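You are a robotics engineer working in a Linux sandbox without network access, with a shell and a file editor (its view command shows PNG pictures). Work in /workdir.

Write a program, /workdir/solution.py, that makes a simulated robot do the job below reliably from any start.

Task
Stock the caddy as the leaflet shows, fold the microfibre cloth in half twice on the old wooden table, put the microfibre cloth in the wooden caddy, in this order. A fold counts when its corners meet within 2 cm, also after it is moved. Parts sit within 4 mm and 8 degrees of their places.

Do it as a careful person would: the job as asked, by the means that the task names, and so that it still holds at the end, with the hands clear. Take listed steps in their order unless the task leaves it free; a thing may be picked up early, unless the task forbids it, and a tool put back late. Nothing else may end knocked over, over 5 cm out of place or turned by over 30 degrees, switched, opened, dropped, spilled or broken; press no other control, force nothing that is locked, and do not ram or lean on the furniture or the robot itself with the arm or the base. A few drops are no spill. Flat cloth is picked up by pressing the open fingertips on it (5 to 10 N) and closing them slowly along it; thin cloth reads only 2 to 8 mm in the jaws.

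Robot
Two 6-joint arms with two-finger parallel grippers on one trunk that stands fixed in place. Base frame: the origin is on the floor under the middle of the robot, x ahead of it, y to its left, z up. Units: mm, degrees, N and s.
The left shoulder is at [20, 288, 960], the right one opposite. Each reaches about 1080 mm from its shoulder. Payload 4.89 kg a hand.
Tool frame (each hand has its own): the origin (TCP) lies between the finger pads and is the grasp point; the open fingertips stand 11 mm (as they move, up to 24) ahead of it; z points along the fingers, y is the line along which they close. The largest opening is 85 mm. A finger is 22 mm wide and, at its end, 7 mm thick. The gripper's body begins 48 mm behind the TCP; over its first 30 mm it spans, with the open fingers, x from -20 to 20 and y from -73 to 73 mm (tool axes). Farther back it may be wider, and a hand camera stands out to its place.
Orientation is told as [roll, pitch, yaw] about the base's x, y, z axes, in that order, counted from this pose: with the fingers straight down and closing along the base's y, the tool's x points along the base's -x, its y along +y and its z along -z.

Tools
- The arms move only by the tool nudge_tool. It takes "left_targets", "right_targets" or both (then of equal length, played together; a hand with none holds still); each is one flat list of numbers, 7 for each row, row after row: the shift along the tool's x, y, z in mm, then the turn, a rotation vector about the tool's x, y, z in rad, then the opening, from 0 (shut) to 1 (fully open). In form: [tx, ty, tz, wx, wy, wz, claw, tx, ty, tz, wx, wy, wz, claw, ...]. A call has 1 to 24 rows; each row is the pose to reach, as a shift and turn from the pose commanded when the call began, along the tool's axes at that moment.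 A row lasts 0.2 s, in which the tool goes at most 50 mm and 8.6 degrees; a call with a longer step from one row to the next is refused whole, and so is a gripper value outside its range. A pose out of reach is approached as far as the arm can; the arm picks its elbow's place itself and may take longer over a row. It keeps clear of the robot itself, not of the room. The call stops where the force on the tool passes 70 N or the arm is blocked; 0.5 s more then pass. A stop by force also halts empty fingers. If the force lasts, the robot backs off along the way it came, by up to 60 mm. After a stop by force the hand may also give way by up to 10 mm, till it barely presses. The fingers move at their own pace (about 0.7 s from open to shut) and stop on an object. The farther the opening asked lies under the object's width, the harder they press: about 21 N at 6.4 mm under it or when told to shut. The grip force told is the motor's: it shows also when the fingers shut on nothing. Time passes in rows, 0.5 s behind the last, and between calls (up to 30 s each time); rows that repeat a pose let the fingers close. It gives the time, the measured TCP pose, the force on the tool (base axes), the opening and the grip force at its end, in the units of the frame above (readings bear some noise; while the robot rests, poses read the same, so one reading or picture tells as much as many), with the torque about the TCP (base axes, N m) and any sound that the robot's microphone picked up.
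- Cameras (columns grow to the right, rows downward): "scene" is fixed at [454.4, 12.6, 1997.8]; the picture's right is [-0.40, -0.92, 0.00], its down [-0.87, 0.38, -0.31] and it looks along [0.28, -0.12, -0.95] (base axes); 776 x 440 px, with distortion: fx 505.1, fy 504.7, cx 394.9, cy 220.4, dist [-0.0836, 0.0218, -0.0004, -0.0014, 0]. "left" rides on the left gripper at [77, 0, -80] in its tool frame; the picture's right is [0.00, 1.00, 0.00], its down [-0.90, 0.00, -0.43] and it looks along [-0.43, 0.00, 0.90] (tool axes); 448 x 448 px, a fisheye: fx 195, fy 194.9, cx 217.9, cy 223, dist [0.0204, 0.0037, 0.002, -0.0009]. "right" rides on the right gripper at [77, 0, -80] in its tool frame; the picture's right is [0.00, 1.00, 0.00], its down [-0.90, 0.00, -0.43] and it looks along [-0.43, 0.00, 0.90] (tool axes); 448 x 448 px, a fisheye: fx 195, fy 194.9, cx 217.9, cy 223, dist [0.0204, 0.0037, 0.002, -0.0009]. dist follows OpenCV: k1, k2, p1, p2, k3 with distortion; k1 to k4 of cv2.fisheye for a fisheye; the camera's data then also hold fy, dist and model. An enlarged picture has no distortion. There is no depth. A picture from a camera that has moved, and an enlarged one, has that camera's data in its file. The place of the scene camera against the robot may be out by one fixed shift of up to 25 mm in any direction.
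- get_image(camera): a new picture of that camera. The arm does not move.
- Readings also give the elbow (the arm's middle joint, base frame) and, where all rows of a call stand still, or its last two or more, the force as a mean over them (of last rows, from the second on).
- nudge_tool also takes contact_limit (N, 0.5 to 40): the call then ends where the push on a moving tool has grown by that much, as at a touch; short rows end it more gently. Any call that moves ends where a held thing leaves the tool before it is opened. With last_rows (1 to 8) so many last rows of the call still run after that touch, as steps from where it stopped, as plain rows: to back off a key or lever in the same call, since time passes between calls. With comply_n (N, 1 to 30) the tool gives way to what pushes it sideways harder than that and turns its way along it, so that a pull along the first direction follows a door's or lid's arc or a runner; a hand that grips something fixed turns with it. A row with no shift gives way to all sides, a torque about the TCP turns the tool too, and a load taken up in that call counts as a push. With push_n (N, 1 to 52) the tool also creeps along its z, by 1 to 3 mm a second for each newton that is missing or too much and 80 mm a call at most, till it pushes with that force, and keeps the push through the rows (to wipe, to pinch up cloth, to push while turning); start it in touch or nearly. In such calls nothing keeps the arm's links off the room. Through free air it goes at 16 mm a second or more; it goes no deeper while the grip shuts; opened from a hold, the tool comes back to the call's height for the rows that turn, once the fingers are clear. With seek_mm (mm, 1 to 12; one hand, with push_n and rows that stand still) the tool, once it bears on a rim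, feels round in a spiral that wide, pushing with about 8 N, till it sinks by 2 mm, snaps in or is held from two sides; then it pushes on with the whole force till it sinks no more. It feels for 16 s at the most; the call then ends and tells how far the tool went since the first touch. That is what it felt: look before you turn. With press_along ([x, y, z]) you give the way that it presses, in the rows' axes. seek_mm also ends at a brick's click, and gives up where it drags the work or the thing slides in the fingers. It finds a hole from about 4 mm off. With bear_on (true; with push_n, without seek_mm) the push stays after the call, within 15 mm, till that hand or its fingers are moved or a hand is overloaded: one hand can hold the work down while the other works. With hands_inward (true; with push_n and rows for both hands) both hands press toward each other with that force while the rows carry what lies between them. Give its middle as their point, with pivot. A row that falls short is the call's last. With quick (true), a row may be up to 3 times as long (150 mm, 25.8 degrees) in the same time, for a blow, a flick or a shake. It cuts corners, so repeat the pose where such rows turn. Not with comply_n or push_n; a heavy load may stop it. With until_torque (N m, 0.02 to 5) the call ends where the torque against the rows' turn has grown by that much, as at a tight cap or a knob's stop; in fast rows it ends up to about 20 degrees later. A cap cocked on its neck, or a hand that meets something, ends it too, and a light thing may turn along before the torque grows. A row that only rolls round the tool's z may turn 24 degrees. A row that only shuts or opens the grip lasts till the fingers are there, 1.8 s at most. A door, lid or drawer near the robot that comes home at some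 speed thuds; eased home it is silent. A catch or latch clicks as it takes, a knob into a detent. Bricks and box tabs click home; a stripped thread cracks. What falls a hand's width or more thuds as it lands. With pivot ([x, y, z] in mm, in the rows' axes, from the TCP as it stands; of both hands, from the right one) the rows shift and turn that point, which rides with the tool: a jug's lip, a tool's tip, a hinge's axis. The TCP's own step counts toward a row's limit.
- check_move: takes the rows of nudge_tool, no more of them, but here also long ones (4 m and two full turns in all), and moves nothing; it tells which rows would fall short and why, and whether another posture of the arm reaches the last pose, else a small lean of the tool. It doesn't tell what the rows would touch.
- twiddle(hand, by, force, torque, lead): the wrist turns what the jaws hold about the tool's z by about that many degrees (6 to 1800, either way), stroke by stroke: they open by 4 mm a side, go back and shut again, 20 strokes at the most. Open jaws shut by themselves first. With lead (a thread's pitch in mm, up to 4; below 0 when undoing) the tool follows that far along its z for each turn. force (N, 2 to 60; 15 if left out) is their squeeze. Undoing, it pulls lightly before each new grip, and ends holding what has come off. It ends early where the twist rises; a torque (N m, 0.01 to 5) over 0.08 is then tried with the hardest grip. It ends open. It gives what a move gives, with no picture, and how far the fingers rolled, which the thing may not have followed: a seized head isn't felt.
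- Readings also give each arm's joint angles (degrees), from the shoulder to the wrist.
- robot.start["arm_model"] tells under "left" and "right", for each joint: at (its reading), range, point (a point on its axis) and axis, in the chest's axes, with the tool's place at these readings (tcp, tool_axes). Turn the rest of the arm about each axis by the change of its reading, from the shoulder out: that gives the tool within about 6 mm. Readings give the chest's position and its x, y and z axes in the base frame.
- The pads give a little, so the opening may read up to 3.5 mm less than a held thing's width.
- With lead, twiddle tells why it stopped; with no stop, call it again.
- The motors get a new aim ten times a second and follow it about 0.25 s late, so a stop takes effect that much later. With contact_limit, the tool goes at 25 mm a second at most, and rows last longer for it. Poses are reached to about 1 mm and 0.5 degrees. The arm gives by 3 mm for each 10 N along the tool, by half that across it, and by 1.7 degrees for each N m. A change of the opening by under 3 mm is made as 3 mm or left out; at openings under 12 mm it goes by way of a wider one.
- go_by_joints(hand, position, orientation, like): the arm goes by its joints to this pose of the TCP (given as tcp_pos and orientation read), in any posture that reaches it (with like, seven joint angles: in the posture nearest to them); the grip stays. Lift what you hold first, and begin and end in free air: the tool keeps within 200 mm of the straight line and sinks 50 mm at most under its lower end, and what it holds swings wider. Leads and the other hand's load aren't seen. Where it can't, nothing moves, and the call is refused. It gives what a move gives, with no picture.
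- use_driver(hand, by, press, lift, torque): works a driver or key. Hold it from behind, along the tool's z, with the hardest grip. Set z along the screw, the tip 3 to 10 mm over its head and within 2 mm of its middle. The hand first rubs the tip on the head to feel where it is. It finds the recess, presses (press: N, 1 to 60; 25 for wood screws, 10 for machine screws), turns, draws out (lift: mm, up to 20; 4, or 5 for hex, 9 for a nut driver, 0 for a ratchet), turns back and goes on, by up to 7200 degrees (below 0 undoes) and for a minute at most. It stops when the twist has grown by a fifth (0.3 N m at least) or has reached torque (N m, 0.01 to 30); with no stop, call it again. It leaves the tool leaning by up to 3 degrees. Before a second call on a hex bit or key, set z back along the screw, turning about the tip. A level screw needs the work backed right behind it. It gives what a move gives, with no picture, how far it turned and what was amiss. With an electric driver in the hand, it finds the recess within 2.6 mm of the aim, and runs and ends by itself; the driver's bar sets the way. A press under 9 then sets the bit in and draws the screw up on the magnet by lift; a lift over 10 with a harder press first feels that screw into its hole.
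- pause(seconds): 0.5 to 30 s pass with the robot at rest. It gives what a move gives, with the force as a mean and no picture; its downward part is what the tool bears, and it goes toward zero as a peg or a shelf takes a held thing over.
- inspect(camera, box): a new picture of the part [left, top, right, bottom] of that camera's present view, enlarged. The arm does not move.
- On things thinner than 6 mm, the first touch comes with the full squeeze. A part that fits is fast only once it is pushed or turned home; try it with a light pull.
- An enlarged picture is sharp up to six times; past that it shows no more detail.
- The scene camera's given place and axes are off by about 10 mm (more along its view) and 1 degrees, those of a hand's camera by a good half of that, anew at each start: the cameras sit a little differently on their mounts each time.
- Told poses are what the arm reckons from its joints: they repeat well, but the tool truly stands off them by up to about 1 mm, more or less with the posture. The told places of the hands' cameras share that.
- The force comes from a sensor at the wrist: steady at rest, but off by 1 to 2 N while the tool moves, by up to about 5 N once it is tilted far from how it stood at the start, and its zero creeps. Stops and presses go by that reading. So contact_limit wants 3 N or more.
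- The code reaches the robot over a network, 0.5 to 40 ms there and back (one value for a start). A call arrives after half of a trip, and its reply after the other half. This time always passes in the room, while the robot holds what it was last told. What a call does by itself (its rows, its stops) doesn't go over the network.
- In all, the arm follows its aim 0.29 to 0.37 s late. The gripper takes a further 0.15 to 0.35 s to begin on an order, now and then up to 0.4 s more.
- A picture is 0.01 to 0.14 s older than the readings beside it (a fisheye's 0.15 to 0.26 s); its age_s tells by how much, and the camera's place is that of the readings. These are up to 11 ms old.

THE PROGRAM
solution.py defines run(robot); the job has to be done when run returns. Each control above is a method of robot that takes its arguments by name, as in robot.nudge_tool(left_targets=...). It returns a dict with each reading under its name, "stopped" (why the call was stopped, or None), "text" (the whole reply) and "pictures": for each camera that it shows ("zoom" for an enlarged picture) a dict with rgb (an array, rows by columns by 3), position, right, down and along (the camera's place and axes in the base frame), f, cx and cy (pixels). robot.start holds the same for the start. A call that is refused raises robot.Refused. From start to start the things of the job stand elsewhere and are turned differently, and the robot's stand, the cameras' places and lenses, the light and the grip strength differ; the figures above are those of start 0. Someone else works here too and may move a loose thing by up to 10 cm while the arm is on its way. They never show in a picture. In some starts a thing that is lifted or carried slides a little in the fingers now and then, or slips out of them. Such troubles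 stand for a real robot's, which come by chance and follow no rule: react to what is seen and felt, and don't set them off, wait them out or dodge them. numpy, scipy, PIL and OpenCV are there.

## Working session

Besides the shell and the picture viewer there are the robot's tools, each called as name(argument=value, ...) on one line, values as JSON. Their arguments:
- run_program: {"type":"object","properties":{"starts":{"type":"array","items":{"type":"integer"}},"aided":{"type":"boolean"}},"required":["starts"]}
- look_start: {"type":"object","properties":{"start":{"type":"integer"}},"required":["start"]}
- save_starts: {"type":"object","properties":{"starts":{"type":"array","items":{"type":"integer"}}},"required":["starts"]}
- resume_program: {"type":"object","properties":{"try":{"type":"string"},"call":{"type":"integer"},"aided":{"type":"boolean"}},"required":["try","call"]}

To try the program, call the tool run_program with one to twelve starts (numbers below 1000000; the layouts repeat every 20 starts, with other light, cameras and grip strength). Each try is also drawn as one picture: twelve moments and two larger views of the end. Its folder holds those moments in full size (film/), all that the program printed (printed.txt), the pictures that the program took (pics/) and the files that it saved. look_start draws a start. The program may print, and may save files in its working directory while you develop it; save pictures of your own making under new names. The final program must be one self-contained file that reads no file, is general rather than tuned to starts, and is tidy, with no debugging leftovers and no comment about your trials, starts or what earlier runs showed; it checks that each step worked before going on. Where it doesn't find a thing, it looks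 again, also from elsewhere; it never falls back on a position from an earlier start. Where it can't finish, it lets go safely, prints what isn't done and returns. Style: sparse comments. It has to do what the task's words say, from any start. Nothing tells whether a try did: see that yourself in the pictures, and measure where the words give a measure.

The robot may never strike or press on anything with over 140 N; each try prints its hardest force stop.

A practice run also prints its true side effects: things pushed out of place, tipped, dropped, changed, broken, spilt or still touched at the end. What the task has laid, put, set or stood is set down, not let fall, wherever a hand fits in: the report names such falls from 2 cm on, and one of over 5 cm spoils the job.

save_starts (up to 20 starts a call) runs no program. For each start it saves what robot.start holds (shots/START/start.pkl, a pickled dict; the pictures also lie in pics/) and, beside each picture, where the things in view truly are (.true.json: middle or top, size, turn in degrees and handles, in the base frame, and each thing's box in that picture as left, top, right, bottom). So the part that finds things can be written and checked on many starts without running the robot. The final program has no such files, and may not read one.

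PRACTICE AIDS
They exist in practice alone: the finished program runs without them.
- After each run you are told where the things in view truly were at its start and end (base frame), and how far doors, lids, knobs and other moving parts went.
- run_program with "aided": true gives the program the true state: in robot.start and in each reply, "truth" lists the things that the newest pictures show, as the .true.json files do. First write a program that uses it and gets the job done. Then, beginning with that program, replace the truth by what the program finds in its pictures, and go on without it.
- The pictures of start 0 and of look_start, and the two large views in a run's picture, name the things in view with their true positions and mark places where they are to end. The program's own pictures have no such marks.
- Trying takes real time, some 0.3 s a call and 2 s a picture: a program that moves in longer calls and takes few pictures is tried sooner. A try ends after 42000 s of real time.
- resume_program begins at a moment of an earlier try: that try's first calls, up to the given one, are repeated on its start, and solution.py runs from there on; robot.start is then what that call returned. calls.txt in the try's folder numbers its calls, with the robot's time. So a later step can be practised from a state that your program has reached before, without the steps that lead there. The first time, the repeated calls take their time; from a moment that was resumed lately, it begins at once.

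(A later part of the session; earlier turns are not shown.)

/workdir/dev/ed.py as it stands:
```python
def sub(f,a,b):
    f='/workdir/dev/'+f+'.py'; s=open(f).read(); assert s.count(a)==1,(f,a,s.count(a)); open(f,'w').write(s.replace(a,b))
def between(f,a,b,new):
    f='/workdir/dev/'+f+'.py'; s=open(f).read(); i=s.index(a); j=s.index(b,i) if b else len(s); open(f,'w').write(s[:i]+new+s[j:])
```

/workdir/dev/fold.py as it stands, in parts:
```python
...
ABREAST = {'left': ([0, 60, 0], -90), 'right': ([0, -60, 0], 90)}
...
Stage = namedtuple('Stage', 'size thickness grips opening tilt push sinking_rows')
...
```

```bash
cd /workdir && ls && ls dev bak && cat dev/fold.py
```

```text
bak
dev
pics
runs
shots
solution.py
start0
bak:
bench.py
body.py
fold.py
fold_028.py
geo.py
head.py
items.py
main.py
scene.py
see.py
solution_026.py
solution_028.py
stock.py

dev:
base.py
bench.py
body.py
cam.py
cl.py
dbg.py
e1.py
e10.py
e11.py
e12.py
e13.py
e14.py
e15.py
e16.py
e17.py
e2.py
e3.py
e4.py
e5.py
e6.py
e7.py
e8.py
e9.py
ed.py
final.py
fix.pkl
fold.py
geo.py
grid.py
head.py
items.py
j28.py
j29.py
judge.py
lib.py
lint.py
logm.py
main.py
mk.sh
mont.py
opt.py
poses.pkl
poses2.pkl
rep.py
scene.py
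see.py
spy.py
stock.py
strips.pkl
t_fold.py
t_fold2.py
t_held.py
t_held2.py
t_leaf.py
t_lie.py
t_lie2.py
t_orig.py
t_pack.py
t_plan.py
t_plan2.py
t_pose.py
t_pose2.py
t_pose3.py
t_reg.py
t_see.py
t_side.py
t_stage.py
t_strip.py
v.sh
var.py
var0.py


# Where each hand pinches, from the middle of the ridge that the two raise, and its turn.
IN_LINE = {'left': ([125, 0, 0], 0), 'right': ([-125, 0, 0], 0)}
ABREAST = {'left': ([0, 60, 0], -90), 'right': ([0, -60, 0], 90)}
# The cloth as it lies flat, folded once and folded twice, and how it is pinched then.
Stage = namedtuple('Stage', 'size thickness grips opening tilt push sinking_rows')
OPEN = Stage((318, 318), 6, IN_LINE, 0.5, 0, 7, 3)
STRIP = Stage((322, 158), 12, ABREAST, 0.6, 0, 7, 3)
PACK = Stage((162, 162), 19, ABREAST, 0.6, 12, 15, 7)
STAGES = OPEN, STRIP, PACK


def hand_poses(grips, p, yaw, tilt=0):
    S = turn(yaw) @ turn(tilt, [0, 1, 0])
    return {h: (p + S @ offset, S @ tool(twist)) for h, (offset, twist) in grips.items()}


def ridge(cloth, stage):
    """The middle and the turn of the line to pinch. The offsets allow for the layers' sliding as they are laid.
    The twice folded cloth is taken round its spine, with the far fingers lower so that they catch the bottom layer."""
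    if stage is OPEN:
        p, yaw = cloth.middle + cloth.frame @ [0, -4.5, 0], cloth.yaw + 0.35
    elif stage is STRIP:
        p, yaw = cloth.middle + cloth.frame @ [-10, -3, 0], cloth.yaw - 0.1
    else:
        far_right, far_left = cloth.corners[2:]
        yaw = heading(far_left - far_right) - 90
        p = (far_left + far_right) / 2 + turn(yaw) @ [-22, 0, 0]
    back = turn(yaw) @ turn(stage.tilt, [0, 1, 0]) @ UP
    return at(p, TABLE + stage.thickness + 1) + tips(85 * stage.opening) * back, yaw


class Folder:
    """Folds the cloth and lays it in the caddy, with both hands. Lifted by a line across it, the cloth hangs
    in two halves, which stay together as it is drawn down to one side."""

    def __init__(self, bench):
        self.bench, self.body = bench, bench.body
        self.near = self.grips = self.seen = None

    def wall(self):
        """How far the caddy reaches to the left."""
        return self.bench.caddy.cloud()[:, 1].max()

    def find(self):
        """The cloth as it lies, seen whole from above, and its stage."""
        bench, body = self.bench, self.body
        if self.near is None:
            self.near = bench.caddy.top + [0, 300, 0]
        for dx, dy, yaw in ((0, 0, 0), (0, 0, 0), (0, 0, 30), (0, 150, 0), (60, -200, -30), (-60, -400, 0), (0, 0, 0)):
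            target, R = at(self.near, TABLE) + [dx, dy, 0], tool(yaw)
            body.go({'right': (*leaned('right', target + 415 * UP - R @ body.lens['position'], R, target), 1)}, hold=2)
            view = body.look()
            bench.follow_caddy(view)
            outline, plain = find_cloth(view, target, bench.things())
            if outline is not None:
                cloth = Patch(outline)
                note('cloth', plain, cloth.middle, cloth.yaw, cloth.sides, cloth.area / cloth.size.prod(), cloth=cloth)
                self.near = cloth.middle
                if plain > 0.97 and apart(cloth.middle, target) < 60:
                    stage = min(STAGES, key=lambda s: np.abs(cloth.size - s.size).max())
                    if np.abs(cloth.size - stage.size).max() > 30 or cloth.area < 0.85 * cloth.size.prod():
                        raise Failed('the cloth does not lie as it should')
                    return cloth, stage
        raise Failed('the cloth is nowhere to be seen whole')

    def in_place(self, cloth, stage):
        """Tells whether a new picture shows the cloth's outline where it was."""
        view, things = self.body.look(), [self.body.left_hand(), self.bench.caddy, *self.bench.things()]
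        rim = cloth.outline[::6] * [1, 1, 0]
        out = unit(rim - at(cloth.middle, 0))
        levels = TABLE, TABLE + stage.thickness + 6
        inner, outer = (np.array([rim + d * out + z * UP for z in levels]) for d in (-5, 7))
        seen = (view.sees(inner, things) & view.sees(outer, things)).all(0)
        agrees = (view.shows('blue', inner).max(0) > 0.5) & (view.shows('blue', outer).min(0) < 0.5)
        note('in place', seen.sum(), agrees[seen].mean())
        return agrees[seen].sum() >= 0.7 * seen.sum()

    def drag(self, cloth, stage, shift):
        """Slides the cloth by the fingertips of one hand, set near its leading edge."""
        body, rim = self.body, cloth.outline - cloth.middle
        p = at(cloth.middle + 0.7 * rim[(unit(rim) @ unit(shift)).argmax()], TABLE + stage.thickness + tips(60) + 1)
        hand = max(HANDS, key=lambda h: posture(h, p, tool())[0])
        R = tool((heading(shift) + 90) % 180 - 90)
        note('drag', hand, p, shift)
        if hand == 'left':
            body.go({'right': (body.pos('right') - [0, 300, 0],)})
        body.go({hand: (*leaned(hand, at(p, 950), R), 0.7)}, {hand: (p + 30 * UP, R)})
        body.go({hand: (p,)}, contact_limit=8)
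        body.still({hand: [0.7] * 3}, push_n=5)
        body.go({hand: (body.pos(hand) + shift,)}, step=8, push_n=5)
        body.go({hand: leaned(hand, at(body.pos(hand), 950), R)})
        body.go({'left': PARK})
        self.near = cloth.middle + shift

    def take(self, cloth, stage):
        """Pinches the cloth with both hands; returns the middle and the turn of the ridge."""
        body, (p, yaw) = self.body, ridge(cloth, stage)
        poses = hand_poses(stage.grips, p, yaw, stage.tilt)
        inward = at([self.bench.edge + 165, max(160, self.wall() + stage.size[1] / 2 + 65)] - p[:2], 0)
        for share in np.linspace(0, 1, 11):
            if all(reachable(h, q + share * inward + 40 * UP, R, 20 if share else 5) for h, (q, R) in poses.items()):
                break
        if share:
            self.drag(cloth, stage, share * inward)
            raise Retry('the cloth lay out of reach')
        for h in ('right', 'left'):
            q, R = poses[h]
            body.go({h: (*leaned(h, at(q, 980) + OUTWARD[h], R), stage.opening)})
        self.grips = stage.grips
        body.go({h: leaned(h, at(q, 900), R) for h, (q, R) in poses.items()},
                {h: (q + 30 * UP, R) for h, (q, R) in poses.items()})
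        body.go(poses, hold=1, contact_limit=15)
        if not self.in_place(cloth, stage):
            raise Retry('the cloth was moved')
        self.pinch(stage)
        return p, yaw

    def pinch(self, stage):
        """Presses the fingertips on the cloth and closes them slowly along it."""
        body, rows = self.body, [stage.opening] * stage.sinking_rows + list(np.linspace(stage.opening, 0, 12))
        for _ in range(4):
            if not body.still({h: rows + [0] * 5 for h in HANDS}, push_n=stage.push):
                break
            rows = list(np.arange(min(map(body.width, HANDS)) / 85, 0, -stage.opening / 11))
        note('pinch', *[(body.width(h), body.read[h + '_finger_force'], body.pos(h)[2].item()) for h in HANDS])
        self.check_hold()

    def check_hold(self):
        if not all(2 < self.body.width(h) < 26 for h in HANDS):
            raise Retry('the fingers do not hold the cloth')

    def carry(self, path, step):
        """Takes the ridge through places (x, y, z, turn)."""
        for *p, yaw in path:
            stop = {h: leaned(h, *pose) for h, pose in hand_poses(self.grips, np.array(p), yaw).items()}
            for _ in range(3):
                stopped = self.body.go(stop, step=step)
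                self.check_hold()
                if not stopped:
                    break
            self.near = np.array(p)

    def let_go(self):
        body, self.grips = self.body, None
        body.still({h: [max(claw, body.claw[h]) for claw in (0.1, 0.2, 0.3, 0.4, 0.4, 0.4)] for h in HANDS})
        body.go({h: leaned(h, at(body.pos(h), 920), body.rot(h)) for h in HANDS}, step=25)
        body.go({h: leaned(h, at(body.pos(h), 980) + OUTWARD[h], body.rot(h)) for h in HANDS})
        body.go({'left': PARK})

    def set_down(self):
        """Lays what still hangs from the hands on the table, and lets go."""
        body = self.body
        if self.grips:
            p = (body.pos('left') + body.pos('right')) / 2
            if p[2] > 810:
                x, y = self.bench.edge + 200, self.wall() + 190
                body.go(*({h: leaned(h, *pose) for h, pose in hand_poses(self.grips, q, 0).items()}
                          for q in (at(p, 975), np.array([x - 150, y, 975]), np.array([x, y, 810]))), step=20)
                self.near = np.array([x - 80, y, TABLE])
            self.let_go()

    def fold_once(self, p, yaw):
        x = self.bench.edge + 211
        y = max(self.wall() + 70, min(100, p[1] + 10))
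        self.carry([((p[0] + x) / 2, (p[1] + y) / 2, 930, yaw / 2), (x, y - 35, 932, 0)], 15)
        self.carry([(x, y + 10, 915, 0), (x, y + 150, 782, 0), (x, y + 160, 782, 0)], 18)
        self.near -= [0, 70, 0]

    def fold_again(self, p, yaw):
        """The hanging halves are drawn over the table's edge, which keeps them taut."""
        x, y = self.bench.edge, p[1]
        self.carry([(p[0] - 20, y, 940, yaw), (x - 24, y, 945, 0)], 20)
        self.carry([(x - 24, y, 850, 0), (x + 31, y, 805, 0), (x + 71, y, 797, 0), (x + 178, y, 792, 0)], 16)
        self.near -= [60, 0, 0]

    def caddy_stays(self, caddy):
        hanging = Boxes(self.near, caddy.frame, [[[-120, -90, -190], [25, 90, 0]]])
        self.bench.follow_caddy(self.body.look(), [self.body.left_hand(), hanging])
        return np.linalg.norm((self.bench.caddy.pose - caddy.pose) * [1, 1, 2, 0]) < 10

    def stow(self, p, yaw):
        """The folded cloth hangs by its spine and is drawn over the caddy's near wall."""
        self.carry([(p[0] - 60, p[1], 945, yaw), (p[0] - 110, p[1] - 20, 975, yaw)], 20)
        for _ in range(4):
            caddy = self.bench.caddy
            x = min((self.bench.edge - 24 - caddy.top[0]) / caddy.frame[0, 0], -205)
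            for leg, step in (([(x, 975)], 25), ([(x, 870), (x + 50, 830)], 18), ([(-114, 822)], 18),
                              ([(-54, 802), (-12, 798)], 12)):
                self.carry([(*caddy.point(s, 0, z), caddy.pose[2] + 1.5) for s, z in leg], step)
                if not self.caddy_stays(caddy):
                    self.carry([(*at(self.near, 975), caddy.pose[2])], 20)
                    break
            else:
                self.near = caddy.point(-55, 0, FLOOR)
                return
        raise Failed('the caddy does not keep still')

    def bring_to(self, folds):
        """Works on the cloth till a picture shows that many folds; one more stands for its lying in the caddy."""
        trouble = 'the cloth did not stay as it was laid'
        for _ in range(7):
            if self.seen is None:
                self.seen = self.find()
            cloth, stage = self.seen
            inside = (self.bench.caddy.ground(0.85 * cloth.corners + 0.15 * cloth.middle) == FLOOR).all()
            if STAGES.index(stage) + (stage is PACK and inside) >= folds:
                return
            self.seen = None
            try:
                (self.fold_once, self.fold_again, self.stow)[STAGES.index(stage)](*self.take(cloth, stage))
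                self.let_go()
            except Retry as error:
                note('RETRY', error)
                trouble = error
                self.set_down()
        raise Failed(trouble)
```

```bash
cd /workdir && diff bak/fold_028.py dev/fold.py; cat dev/final.py; cat dev/e17.py
```

```text
7,10c7,10
< Stage = namedtuple('Stage', 'size thickness grips opening tilt')
< OPEN = Stage((318, 318), 6, IN_LINE, 0.5, 0)
< STRIP = Stage((322, 158), 12, ABREAST, 0.6, 0)
< PACK = Stage((162, 162), 19, ABREAST, 0.6, 12)
---
> Stage = namedtuple('Stage', 'size thickness grips opening tilt push sinking_rows')
> OPEN = Stage((318, 318), 6, IN_LINE, 0.5, 0, 7, 3)
> STRIP = Stage((322, 158), 12, ABREAST, 0.6, 0, 7, 3)
> PACK = Stage((162, 162), 19, ABREAST, 0.6, 12, 15, 7)
117c117
<         self.pinch(stage.opening)
---
>         self.pinch(stage)
120c120
<     def pinch(self, opening):
---
>     def pinch(self, stage):
122c122
<         body, rows = self.body, [opening] * 3 + list(np.linspace(opening, 0, 12))
---
>         body, rows = self.body, [stage.opening] * stage.sinking_rows + list(np.linspace(stage.opening, 0, 12))
124c124
<             if not body.still({h: rows + [0] * 5 for h in HANDS}, push_n=7):
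---
>             if not body.still({h: rows + [0] * 5 for h in HANDS}, push_n=stage.push):
126c126
<             rows = list(np.arange(min(map(body.width, HANDS)) / 85, 0, -opening / 11))
---
>             rows = list(np.arange(min(map(body.width, HANDS)) / 85, 0, -stage.opening / 11))
"""Builds the final solution.py: the modules without note() calls."""
import re,subprocess
src=''.join(open(f'/workdir/dev/{f}.py').read() for f in 'head geo see items scene body bench stock fold main'.split())
src=re.sub(r'(?m)^ *note\(.*\)\n','',src)
assert 'note(' not in src and 'TUNE' not in src
open('/workdir/solution.py','w').write(src)
print(subprocess.run('cd /workdir; python -m pyflakes solution.py; python -c "import solution"; wc -l solution.py; awk "length>120{print FILENAME,FNR,length}" solution.py',shell=True,capture_output=True,text=True))
LAY=[(730,-178),(698,-45),(631,-246),(668,-184),(690,-135),(678,-143),(722,-184),(748,-131),(687,-43),(632,-157),(647,-142),(634,-137),(648,-145),(654,-130),(731,-183),(641,-94),(661,-150),(696,-102),(766,-142),(762,-96)]
INWARD={'left':([0,62,0],-90),'right':([0,-50,0],90)}
VAR=dict(G=PACK._replace(push=15),H=PACK._replace(push=15,grips=INWARD),K=PACK._replace(push=22))
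def own(body):
    for cam in ('right','left','scene'):
        t=[t for t in body.robot.r.get_image(camera=cam)['truth'] if 'cloth' in t['name']]
        if t: return np.array(t[0]['own_corners'])[[2,3,0,1]]
def rel(c): return ' '.join('%d,%d'%tuple(q[:2]) for q in (c-c[3])[:3])
def side(body,tag,box=(150,175,300,325)):
    TAG[0]=tag; body.robot.inspect(camera='right',box=[float(v) for v in box]); TAG[0]=''
def run(robot):
    robot=Spy(robot); bench=Bench(Body(robot)); body=bench.body
    try:
        bench.survey(); f=Folder(bench); f.bring_to(2)
        k=int(np.argmin([apart(l,bench.caddy.top) for l in LAY]))
        cloth=f.seen[0]; c0=own(body); name='GHK'[k%3]
        for j in range(5):
            p,yaw=f.take(cloth,VAR[name]); w=[round(body.width(h)) for h in HANDS]; z=[round(body.pos(h)[2]) for h in HANDS]; side(body,'post')
            x,y=bench.edge,p[1]
            f.carry([(p[0]-60,y,945,yaw),(x-24,y,945,0)],20); c2=own(body); side(body,'hang')
            f.carry([(x-24,y,850,0),(x+31,y,805,0),(x+71,y,797,0),(x+178,y,792,0)],16); f.near-=[60,0,0]
            f.let_go(); cloth,_=f.find(); c3=own(body)
            say('TRIAL',name,k,j,w,z,'hang',(c2[3,2]-c2[:3,2]).astype(int),'|',rel(c0),'>',rel(c3),'D',(c3-c3[3]-c0+c0[3])[0,:2].astype(int)); c0=c3
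    except Exception: say(traceback.format_exc()); print(traceback.format_exc()[-200:])
    dump(fix=body.fix,pose=bench.caddy.pose)
```

```bash
cd /workdir && python - <<'E'
exec(open('dev/ed.py').read())
sub('fold',"""ABREAST = {'left': ([0, 60, 0], -90), 'right': ([0, -60, 0], 90)}
""","""ABREAST = {'left': ([0, 60, 0], -90), 'right': ([0, -60, 0], 90)}
OFF_CORNER = {'left': ([0, 62, 0], -90), 'right': ([0, -50, 0], 90)}
""")
sub('fold',"PACK = Stage((162, 162), 19, ABREAST, 0.6, 12, 15, 7)","PACK = Stage((162, 162), 19, OFF_CORNER, 0.6, 12, 15, 7)")
E
cat dev/main.py; cat dev/j29.py; cat dev/j28.py; cat dev/judge.py; grep -h TRIAL runs/037_start*/notes.txt
```

```text
def run(robot):
    bench = Bench(Body(robot))
    stocker, folder = Stocker(bench), Folder(bench)
    steps = [('finding the things', bench.survey),
             *((f'putting the {kind.name} in its hole', partial(stocker.stock, kind)) for kind in KINDS),
             ('checking the stocked caddy', stocker.check),
             ('the first fold', partial(folder.bring_to, 1)),
             ('the second fold', partial(folder.bring_to, 2)),
             ('putting the cloth in the caddy', partial(folder.bring_to, 3))]
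    for i, (name, step) in enumerate(steps):
        try:
            step()
        except Exception as error:
            print(f'Stopped at {name}: {error}. Not done:', ', '.join(name for name, _ in steps[i:]))
            with suppress(robot.Refused):
                folder.set_down()
                stocker.set_down()
            return
    print('Done: the caddy is stocked, and the cloth lies in it, folded twice.')
import numpy as np
exec(open('/workdir/dev/j28.py').read().split("\nR={")[0])
R={324:([690,-135,-87],[[814,-187,786],[809,-71,782],[765,-131,812],[762,-208,807],[827,-127,815],[755,-57,809]],[[550,-216,769],[562,-214,777],[555,-208,759],[554,-211,764]]),
325:([678,-143,-90],[[800,-200,786],[801,-85,782],[754,-143,812],[748,-219,807],[816,-142,815],[748,-66,809]],[[544,-223,768],[554,-222,777],[541,-214,759],[553,-219,764]]),
326:([722,-184,-87],[[844,-237,786],[841,-121,782],[798,-181,812],[794,-257,807],[859,-177,815],[787,-106,809]],[[589,-268,768],[598,-267,776],[583,-257,759],[597,-265,764]]),
327:([748,-131,-89],[[869,-186,786],[869,-69,782],[824,-129,812],[820,-205,807],[886,-126,815],[814,-54,809]],[[605,-211,769],[616,-211,777],[611,-207,759],[608,-209,764]]),
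328:([688,-43,-90],[[808,-102,786],[810,14,782],[763,-43,812],[755,-119,807],[826,-41,815],[758,32,809]],[[550,-122,767],[563,-120,777],[563,-116,759],[560,-119,764]]),
329:([632,-158,-90],[[751,-216,786],[755,-101,782],[708,-159,812],[700,-234,807],[770,-158,815],[702,-81,809]],[[493,-227,768],[503,-232,776],[505,-233,759],[501,-223,764]]),
334:([731,-183,-88],[[854,-235,786],[851,-121,782],[807,-180,812],[803,-256,807],[868,-176,815],[797,-103,809]],[[595,-270,764],[604,-272,775],[611,-268,759],[602,-258,763]]),
339:([762,-96,-91],[[881,-157,786],[885,-41,782],[839,-97,812],[830,-174,807],[899,-99,815],[833,-22,809]],[[618,-169,766],[628,-167,776],[633,-169,759],[629,-167,764]]),
341:([697,-45,-90],[[817,-103,786],[819,13,782],[772,-45,812],[766,-121,807],[835,-45,815],[766,32,809]],[[561,-118,768],[570,-120,777],[575,-123,759],[567,-114,764]]),
347:([748,-131,-89],[[869,-186,786],[870,-70,782],[825,-129,812],[820,-205,807],[885,-127,815],[815,-54,809]],[[612,-211,769],[624,-212,777],[610,-204,759],[621,-210,765]]),
354:([731,-183,-88],[[853,-237,786],[852,-121,782],[807,-180,812],[804,-257,807],[869,-177,815],[796,-105,809]],[[596,-267,767],[609,-267,777],[610,-270,759],[606,-267,764]]),
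355:([641,-94,-90],[[762,-151,786],[763,-36,782],[717,-94,812],[710,-169,807],[779,-93,815],[709,-17,809]],[[503,-164,770],[514,-170,777],[508,-167,759],[506,-157,765]])}
if __name__=='__main__':
    for s,(c,i,k) in R.items(): show(s,k); seats(s,np.array(c,float),i)
import numpy as np
exec(open('/workdir/dev/judge.py').read().split("R={")[0])
HOLES=np.array([(120,-58),(122,58),(76,0),(69,-76),(138,1),(69,76)],float)
def seats(s,caddy,items):
    a=np.radians(caddy[2]+90); R=np.array([[np.cos(a),-np.sin(a)],[np.sin(a),np.cos(a)]])
    d=np.linalg.norm((np.array(items)[:,:2]-caddy[:2])@R-HOLES,axis=1)
    print('    seats',d.round(1),'z',np.array(items)[:,2]-[786,782,812,807,815,809])
R={320:([730,-178,-90],[[850,-238,786],[853,-122,782],[806,-179,812],[799,-255,807],[868,-179,815],[800,-102,809]],[[592,-253,766],[601,-252,776],[610,-254,759],[599,-246,762]]),
321:([698,-45,-90],[[818,-103,786],[821,12,782],[775,-45,812],[767,-121,807],[835,-45,815],[767,32,809]],[[556,-119,767],[565,-117,777],[571,-126,759],[566,-120,764]]),
322:([630,-246,-91],[[749,-308,786],[753,-192,782],[706,-248,812],[698,-324,807],[767,-248,815],[700,-172,809]],[[495,-320,769],[508,-319,777],[504,-324,759],[503,-325,765]]),
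323:([668,-184,-93],[[785,-247,786],[791,-133,782],[743,-188,812],[732,-264,807],[805,-190,815],[739,-111,809]],[[523,-257,769],[535,-256,777],[530,-260,759],[530,-260,765]]),
330:([647,-142,-94],[[763,-206,786],[772,-91,782],[722,-146,812],[711,-221,807],[784,-150,815],[720,-70,809]],[[502,-206,769],[513,-210,777],[508,-213,759],[508,-209,765]]),
331:([634,-137,-92],[[753,-198,786],[757,-83,782],[709,-139,812],[700,-216,807],[771,-141,815],[704,-64,809]],[[492,-207,770],[502,-210,777],[499,-216,759],[498,-213,765]]),
332:([648,-145,-90],[[769,-203,786],[770,-86,782],[724,-144,812],[718,-221,807],[785,-144,815],[717,-68,809]],[[507,-216,768],[514,-219,776],[521,-224,759],[514,-213,764]]),
333:([654,-130,-90],[[775,-187,786],[776,-72,782],[729,-129,812],[723,-206,807],[792,-127,815],[723,-52,809]],[[521,-204,767],[530,-207,776],[537,-210,759],[532,-203,764]]),
335:([640,-94,-90],[[761,-151,786],[762,-35,782],[717,-94,812],[709,-169,807],[778,-92,815],[708,-17,809]],[[498,-163,769],[508,-170,776],[502,-164,759],[500,-154,764]]),
336:([661,-150,-94],[[777,-216,786],[787,-101,782],[738,-156,812],[725,-232,807],[798,-159,815],[735,-80,809]],[[518,-216,769],[531,-217,777],[525,-216,759],[524,-217,765]]),
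337:([696,-102,-90],[[816,-161,786],[818,-44,782],[771,-103,812],[764,-178,807],[833,-102,815],[765,-27,809]],[[556,-181,769],[567,-180,777],[564,-184,759],[561,-180,764]]),
338:([765,-141,-88],[[887,-194,786],[885,-79,782],[841,-139,812],[836,-214,807],[903,-135,815],[831,-62,809]],[[631,-218,769],[643,-223,777],[640,-221,759],[639,-216,765]])}
if __name__=='__main__':
    for s,(c,i,k) in R.items(): show(s,k); seats(s,np.array(c,float),i)
"""Corner distances from pasted end corners."""
import numpy as np
def show(s,c):
    c=np.array(c,float); D=c[:,None]-c[None]; H=np.linalg.norm(D[...,:2],axis=2); S=np.linalg.norm(D,axis=2)
    print(s,'plan max %.1f'%H.max(),' 3D max %.1f'%S.max(),' L1-L4',(c[2]-c[1]).astype(int),' L2-L3',(c[3]-c[0]).astype(int))
R={300:[[587,-248,768],[596,-252,777],[598,-252,759],[594,-244,764]],
301:[[557,-121,769],[564,-122,776],[568,-132,759],[564,-121,764]],
302:[[491,-315,768],[501,-316,777],[505,-327,759],[498,-318,764]],
303:[[529,-255,768],[537,-257,776],[525,-243,759],[537,-249,764]],
304:[[553,-211,769],[562,-211,777],[560,-218,759],[558,-214,765]],
305:[[539,-217,769],[549,-217,777],[549,-226,759],[546,-221,764]],
306:[[587,-267,766],[595,-268,776],[605,-270,759],[594,-259,763]],
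307:[[613,-212,767],[625,-211,777],[616,-203,759],[626,-210,764]],
308:[[549,-115,768],[559,-119,776],[559,-117,759],[553,-107,764]],
309:[[489,-232,769],[499,-232,777],[496,-236,759],[494,-232,764]],
314:[[594,-267,768],[606,-266,777],[604,-265,759],[600,-263,764]],
319:[[618,-170,766],[627,-168,776],[632,-170,759],[628,-167,764]]}
if __name__=='__main__':
    for s,c in R.items(): show(s,c)
 71   172 TRIAL G 0 0 [12, 11] [781, 781] hang [23 10 17] | 4,-4 -2,2 -10,2 > -11,8 -3,5 -12,4 D [-15  12]
 91   215 TRIAL G 0 1 [12, 10] [781, 782] hang [36 11 20] | -11,8 -3,5 -12,4 > -22,17 -2,6 -15,7 D [-11   9]
111   260 TRIAL G 0 2 [13, 11] [780, 781] hang [49 16 26] | -22,17 -2,6 -15,7 > -36,29 -6,9 -17,8 D [-14  12]
131   301 TRIAL G 0 3 [13, 12] [780, 781] hang [49 15 27] | -36,29 -6,9 -17,8 > -40,30 -8,10 -22,10 D [-4  1]
152   347 TRIAL G 0 4 [12, 13] [780, 780] hang [58 18 30] | -40,30 -8,10 -22,10 > -46,37 -9,12 -23,13 D [-6  7]
 71   171 TRIAL H 1 0 [14, 12] [781, 781] hang [11 11 14] | 6,-5 -2,5 -8,2 > 4,-5 -1,4 -9,3 D [-2  0]
 91   213 TRIAL H 1 1 [14, 12] [781, 781] hang [13 11 16] | 4,-5 -1,4 -9,3 > 3,-3 1,5 -9,3 D [-1  2]
111   260 TRIAL H 1 2 [16, 12] [781, 781] hang [12 10 16] | 3,-3 1,5 -9,3 > 3,-4 1,3 -10,3 D [ 0 -1]
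131   304 TRIAL H 1 3 [13, 12] [781, 781] hang [11  8 16] | 3,-4 1,3 -10,3 > 3,-5 2,2 -11,4 D [ 0 -1]
151   346 TRIAL H 1 4 [13, 13] [781, 781] hang [13  8 17] | 3,-5 2,2 -11,4 > 4,-6 3,0 -11,6 D [ 1 -1]
 71   174 TRIAL K 2 0 [18, 14] [781, 780] hang [14 12 18] | -1,4 -2,-1 -10,-1 > 2,0 -2,-3 -12,-1 D [ 3 -4]
 91   217 TRIAL K 2 1 [17, 15] [781, 780] hang [13 12 21] | 2,0 -2,-3 -12,-1 > 1,0 -2,-5 -15,-1 D [-1  0]
111   262 TRIAL K 2 2 [17, 16] [780, 779] hang [11 10 21] | 1,0 -2,-5 -15,-1 > 0,0 -1,-6 -15,-2 D [-1  0]
131   307 TRIAL K 2 3 [18, 16] [780, 780] hang [11 11 23] | 0,0 -1,-6 -15,-2 > -1,-1 -2,-8 -16,-1 D [-1 -1]
151   349 TRIAL K 2 4 [14, 15] [781, 780] hang [15 10 25] | -1,-1 -2,-8 -16,-1 > -3,-3 -2,-10 -19,0 D [-2 -2]
 71   168 TRIAL G 3 0 [18, 16] [782, 780] hang [22 17 18] | -3,10 -5,8 -9,-1 > -7,7 -8,6 -11,0 D [-4 -3]
 91   213 TRIAL G 3 1 [18, 18] [782, 780] hang [21 18 18] | -7,7 -8,6 -11,0 > -6,8 -7,8 -11,1 D [1 1]
111   256 TRIAL G 3 2 [18, 17] [781, 780] hang [21 17 17] | -6,8 -7,8 -11,1 > -7,8 -8,7 -11,1 D [-1  0]
131   298 TRIAL G 3 3 [18, 19] [781, 780] hang [21 17 17] | -7,8 -8,7 -11,1 > -6,8 -7,8 -11,2 D [1 0]
151   340 TRIAL G 3 4 [18, 17] [782, 780] hang [23 20 18] | -6,8 -7,8 -11,2 > -6,10 -7,10 -10,3 D [0 2]
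 71   172 TRIAL H 4 0 [16, 13] [781, 781] hang [17 14 17] | 1,-1 -4,5 -9,2 > -5,0 -5,6 -11,4 D [-6  1]
 91   214 TRIAL H 4 1 [16, 14] [781, 781] hang [23 25 24] | -5,0 -5,6 -11,4 > -9,3 -10,11 -13,6 D [-4  3]
111   259 TRIAL H 4 2 [17, 15] [781, 781] hang [21 17 20] | -9,3 -10,11 -13,6 > -9,3 -9,9 -14,7 D [0 0]
131   303 TRIAL H 4 3 [15, 15] [781, 781] hang [24 18 22] | -9,3 -9,9 -14,7 > -9,3 -9,9 -14,7 D [0 0]
151   344 TRIAL H 4 4 [16, 15] [782, 781] hang [25 22 24] | -9,3 -9,9 -14,7 > -9,4 -10,12 -15,9 D [0 1]
 73   164 TRIAL K 5 0 [14, 14] [781, 779] hang [13 12 16] | 0,2 -3,5 -8,0 > -4,2 -5,4 -13,2 D [-4  0]
 93   209 TRIAL K 5 1 [14, 13] [781, 779] hang [28 24 23] | -4,2 -5,4 -13,2 > -13,12 -12,12 -14,5 D [-9 10]
113   252 TRIAL K 5 2 [14, 15] [781, 779] hang [25 21 21] | -13,12 -12,12 -14,5 > -13,11 -12,12 -15,6 D [ 0 -1]
133   297 TRIAL K 5 3 [15, 15] [780, 779] hang [29 22 24] | -13,11 -12,12 -15,6 > -17,14 -13,13 -18,8 D [-4  3]
153   340 TRIAL K 5 4 [15, 13] [780, 778] hang [34 23 25] | -17,14 -13,13 -18,8 > -21,16 -14,13 -19,10 D [-4  2]
 71   165 TRIAL G 6 0 [16, 12] [781, 781] hang [29 11 18] | -1,1 -4,-3 -10,-4 > -18,6 -3,-6 -13,-2 D [-17   5]
 91   208 TRIAL G 6 1 [17, 14] [782, 781] hang [37 20 25] | -18,6 -3,-6 -13,-2 > -22,11 -10,-2 -16,1 D [-4  5]
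111   253 TRIAL G 6 2 [18, 14] [783, 781] hang [50 25 27] | -22,11 -10,-2 -16,1 > -36,23 -14,0 -19,3 D [-14  12]
131   298 TRIAL G 6 3 [17, 14] [784, 781] hang [49 21 27] | -36,23 -14,0 -19,3 > -35,19 -12,-3 -20,3 D [ 1 -4]
152   344 TRIAL G 6 4 [18, 13] [782, 781] hang [51 20 27] | -35,19 -12,-3 -20,3 > -38,20 -14,-3 -23,4 D [-3  1]
 71   170 TRIAL H 7 0 [14, 14] [780, 781] hang [18 12 17] | -4,5 -5,2 -12,1 > -3,-1 -4,-2 -15,3 D [ 1 -6]
 71   167 TRIAL K 8 0 [17, 16] [779, 779] hang [14 11 16] | -1,6 -2,2 -10,-2 > -5,7 -6,3 -15,0 D [-4  1]
 91   211 TRIAL K 8 1 [15, 14] [780, 780] hang [29 13 22] | -5,7 -6,3 -15,0 > -16,15 -5,4 -17,4 D [-11   8]
111   258 TRIAL K 8 2 [16, 16] [779, 779] hang [31 15 25] | -16,15 -5,4 -17,4 > -17,14 -6,3 -19,4 D [-1 -1]
131   302 TRIAL K 8 3 [16, 16] [779, 780] hang [31 16 26] | -17,14 -6,3 -19,4 > -17,15 -7,5 -21,6 D [0 1]
151   346 TRIAL K 8 4 [16, 16] [779, 779] hang [31 17 26] | -17,15 -7,5 -21,6 > -18,15 -7,5 -22,7 D [-1  0]
 71   169 TRIAL G 9 0 [13, 11] [780, 780] hang [27 10 15] | 0,2 -4,8 -10,4 > -15,15 -4,11 -11,6 D [-15  13]
 92   212 TRIAL G 9 1 [12, 12] [781, 781] hang [40 14 18] | -15,15 -4,11 -11,6 > -26,22 -6,11 -13,7 D [-11   7]
112   258 TRIAL G 9 2 [12, 11] [781, 781] hang [52 22 23] | -26,22 -6,11 -13,7 > -39,29 -13,14 -16,8 D [-13   7]
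134   303 TRIAL G 9 3 [12, 12] [782, 780] hang [62 28 28] | -39,29 -13,14 -16,8 > -49,32 -19,15 -22,12 D [-10   3]
154   346 TRIAL G 9 4 [12, 13] [782, 780] hang [61 31 31] | -49,32 -19,15 -22,12 > -52,31 -25,17 -27,15 D [-3 -1]
 71   168 TRIAL H 10 0 [17, 14] [780, 781] hang [19 15 16] | -6,2 -6,4 -10,5 > -3,-5 -4,0 -12,6 D [ 3 -7]
 91   213 TRIAL H 10 1 [17, 17] [781, 781] hang [19 15 19] | -3,-5 -4,0 -12,6 > -4,-6 -3,-3 -13,7 D [-1 -1]
111   258 TRIAL H 10 2 [18, 17] [781, 781] hang [18 10 18] | -4,-6 -3,-3 -13,7 > -3,-8 -2,-3 -12,7 D [ 1 -2]
131   302 TRIAL H 10 3 [17, 15] [781, 781] hang [22 14 21] | -3,-8 -2,-3 -12,7 > -5,-9 -2,-4 -12,8 D [-2 -1]
151   344 TRIAL H 10 4 [17, 14] [781, 781] hang [24 13 21] | -5,-9 -2,-4 -12,8 > -9,-8 -4,-3 -16,10 D [-4  1]
 71   178 TRIAL K 11 0 [15, 14] [780, 780] hang [22 17 19] | -3,3 -7,7 -10,2 > -5,1 -6,5 -12,3 D [-2 -2]
 91   221 TRIAL K 11 1 [14, 15] [780, 780] hang [26 20 23] | -5,1 -6,5 -12,3 > -7,0 -8,3 -13,4 D [-2 -1]
111   265 TRIAL K 11 2 [14, 15] [780, 780] hang [25 20 20] | -7,0 -8,3 -13,4 > -7,-3 -8,1 -12,2 D [ 0 -3]
131   312 TRIAL K 11 3 [14, 16] [780, 780] hang [22 19 21] | -7,-3 -8,1 -12,2 > -8,-3 -8,1 -12,4 D [-1  0]
153   355 TRIAL K 11 4 [15, 17] [780, 779] hang [26 21 21] | -8,-3 -8,1 -12,4 > -11,-4 -11,3 -13,5 D [-3 -1]
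```

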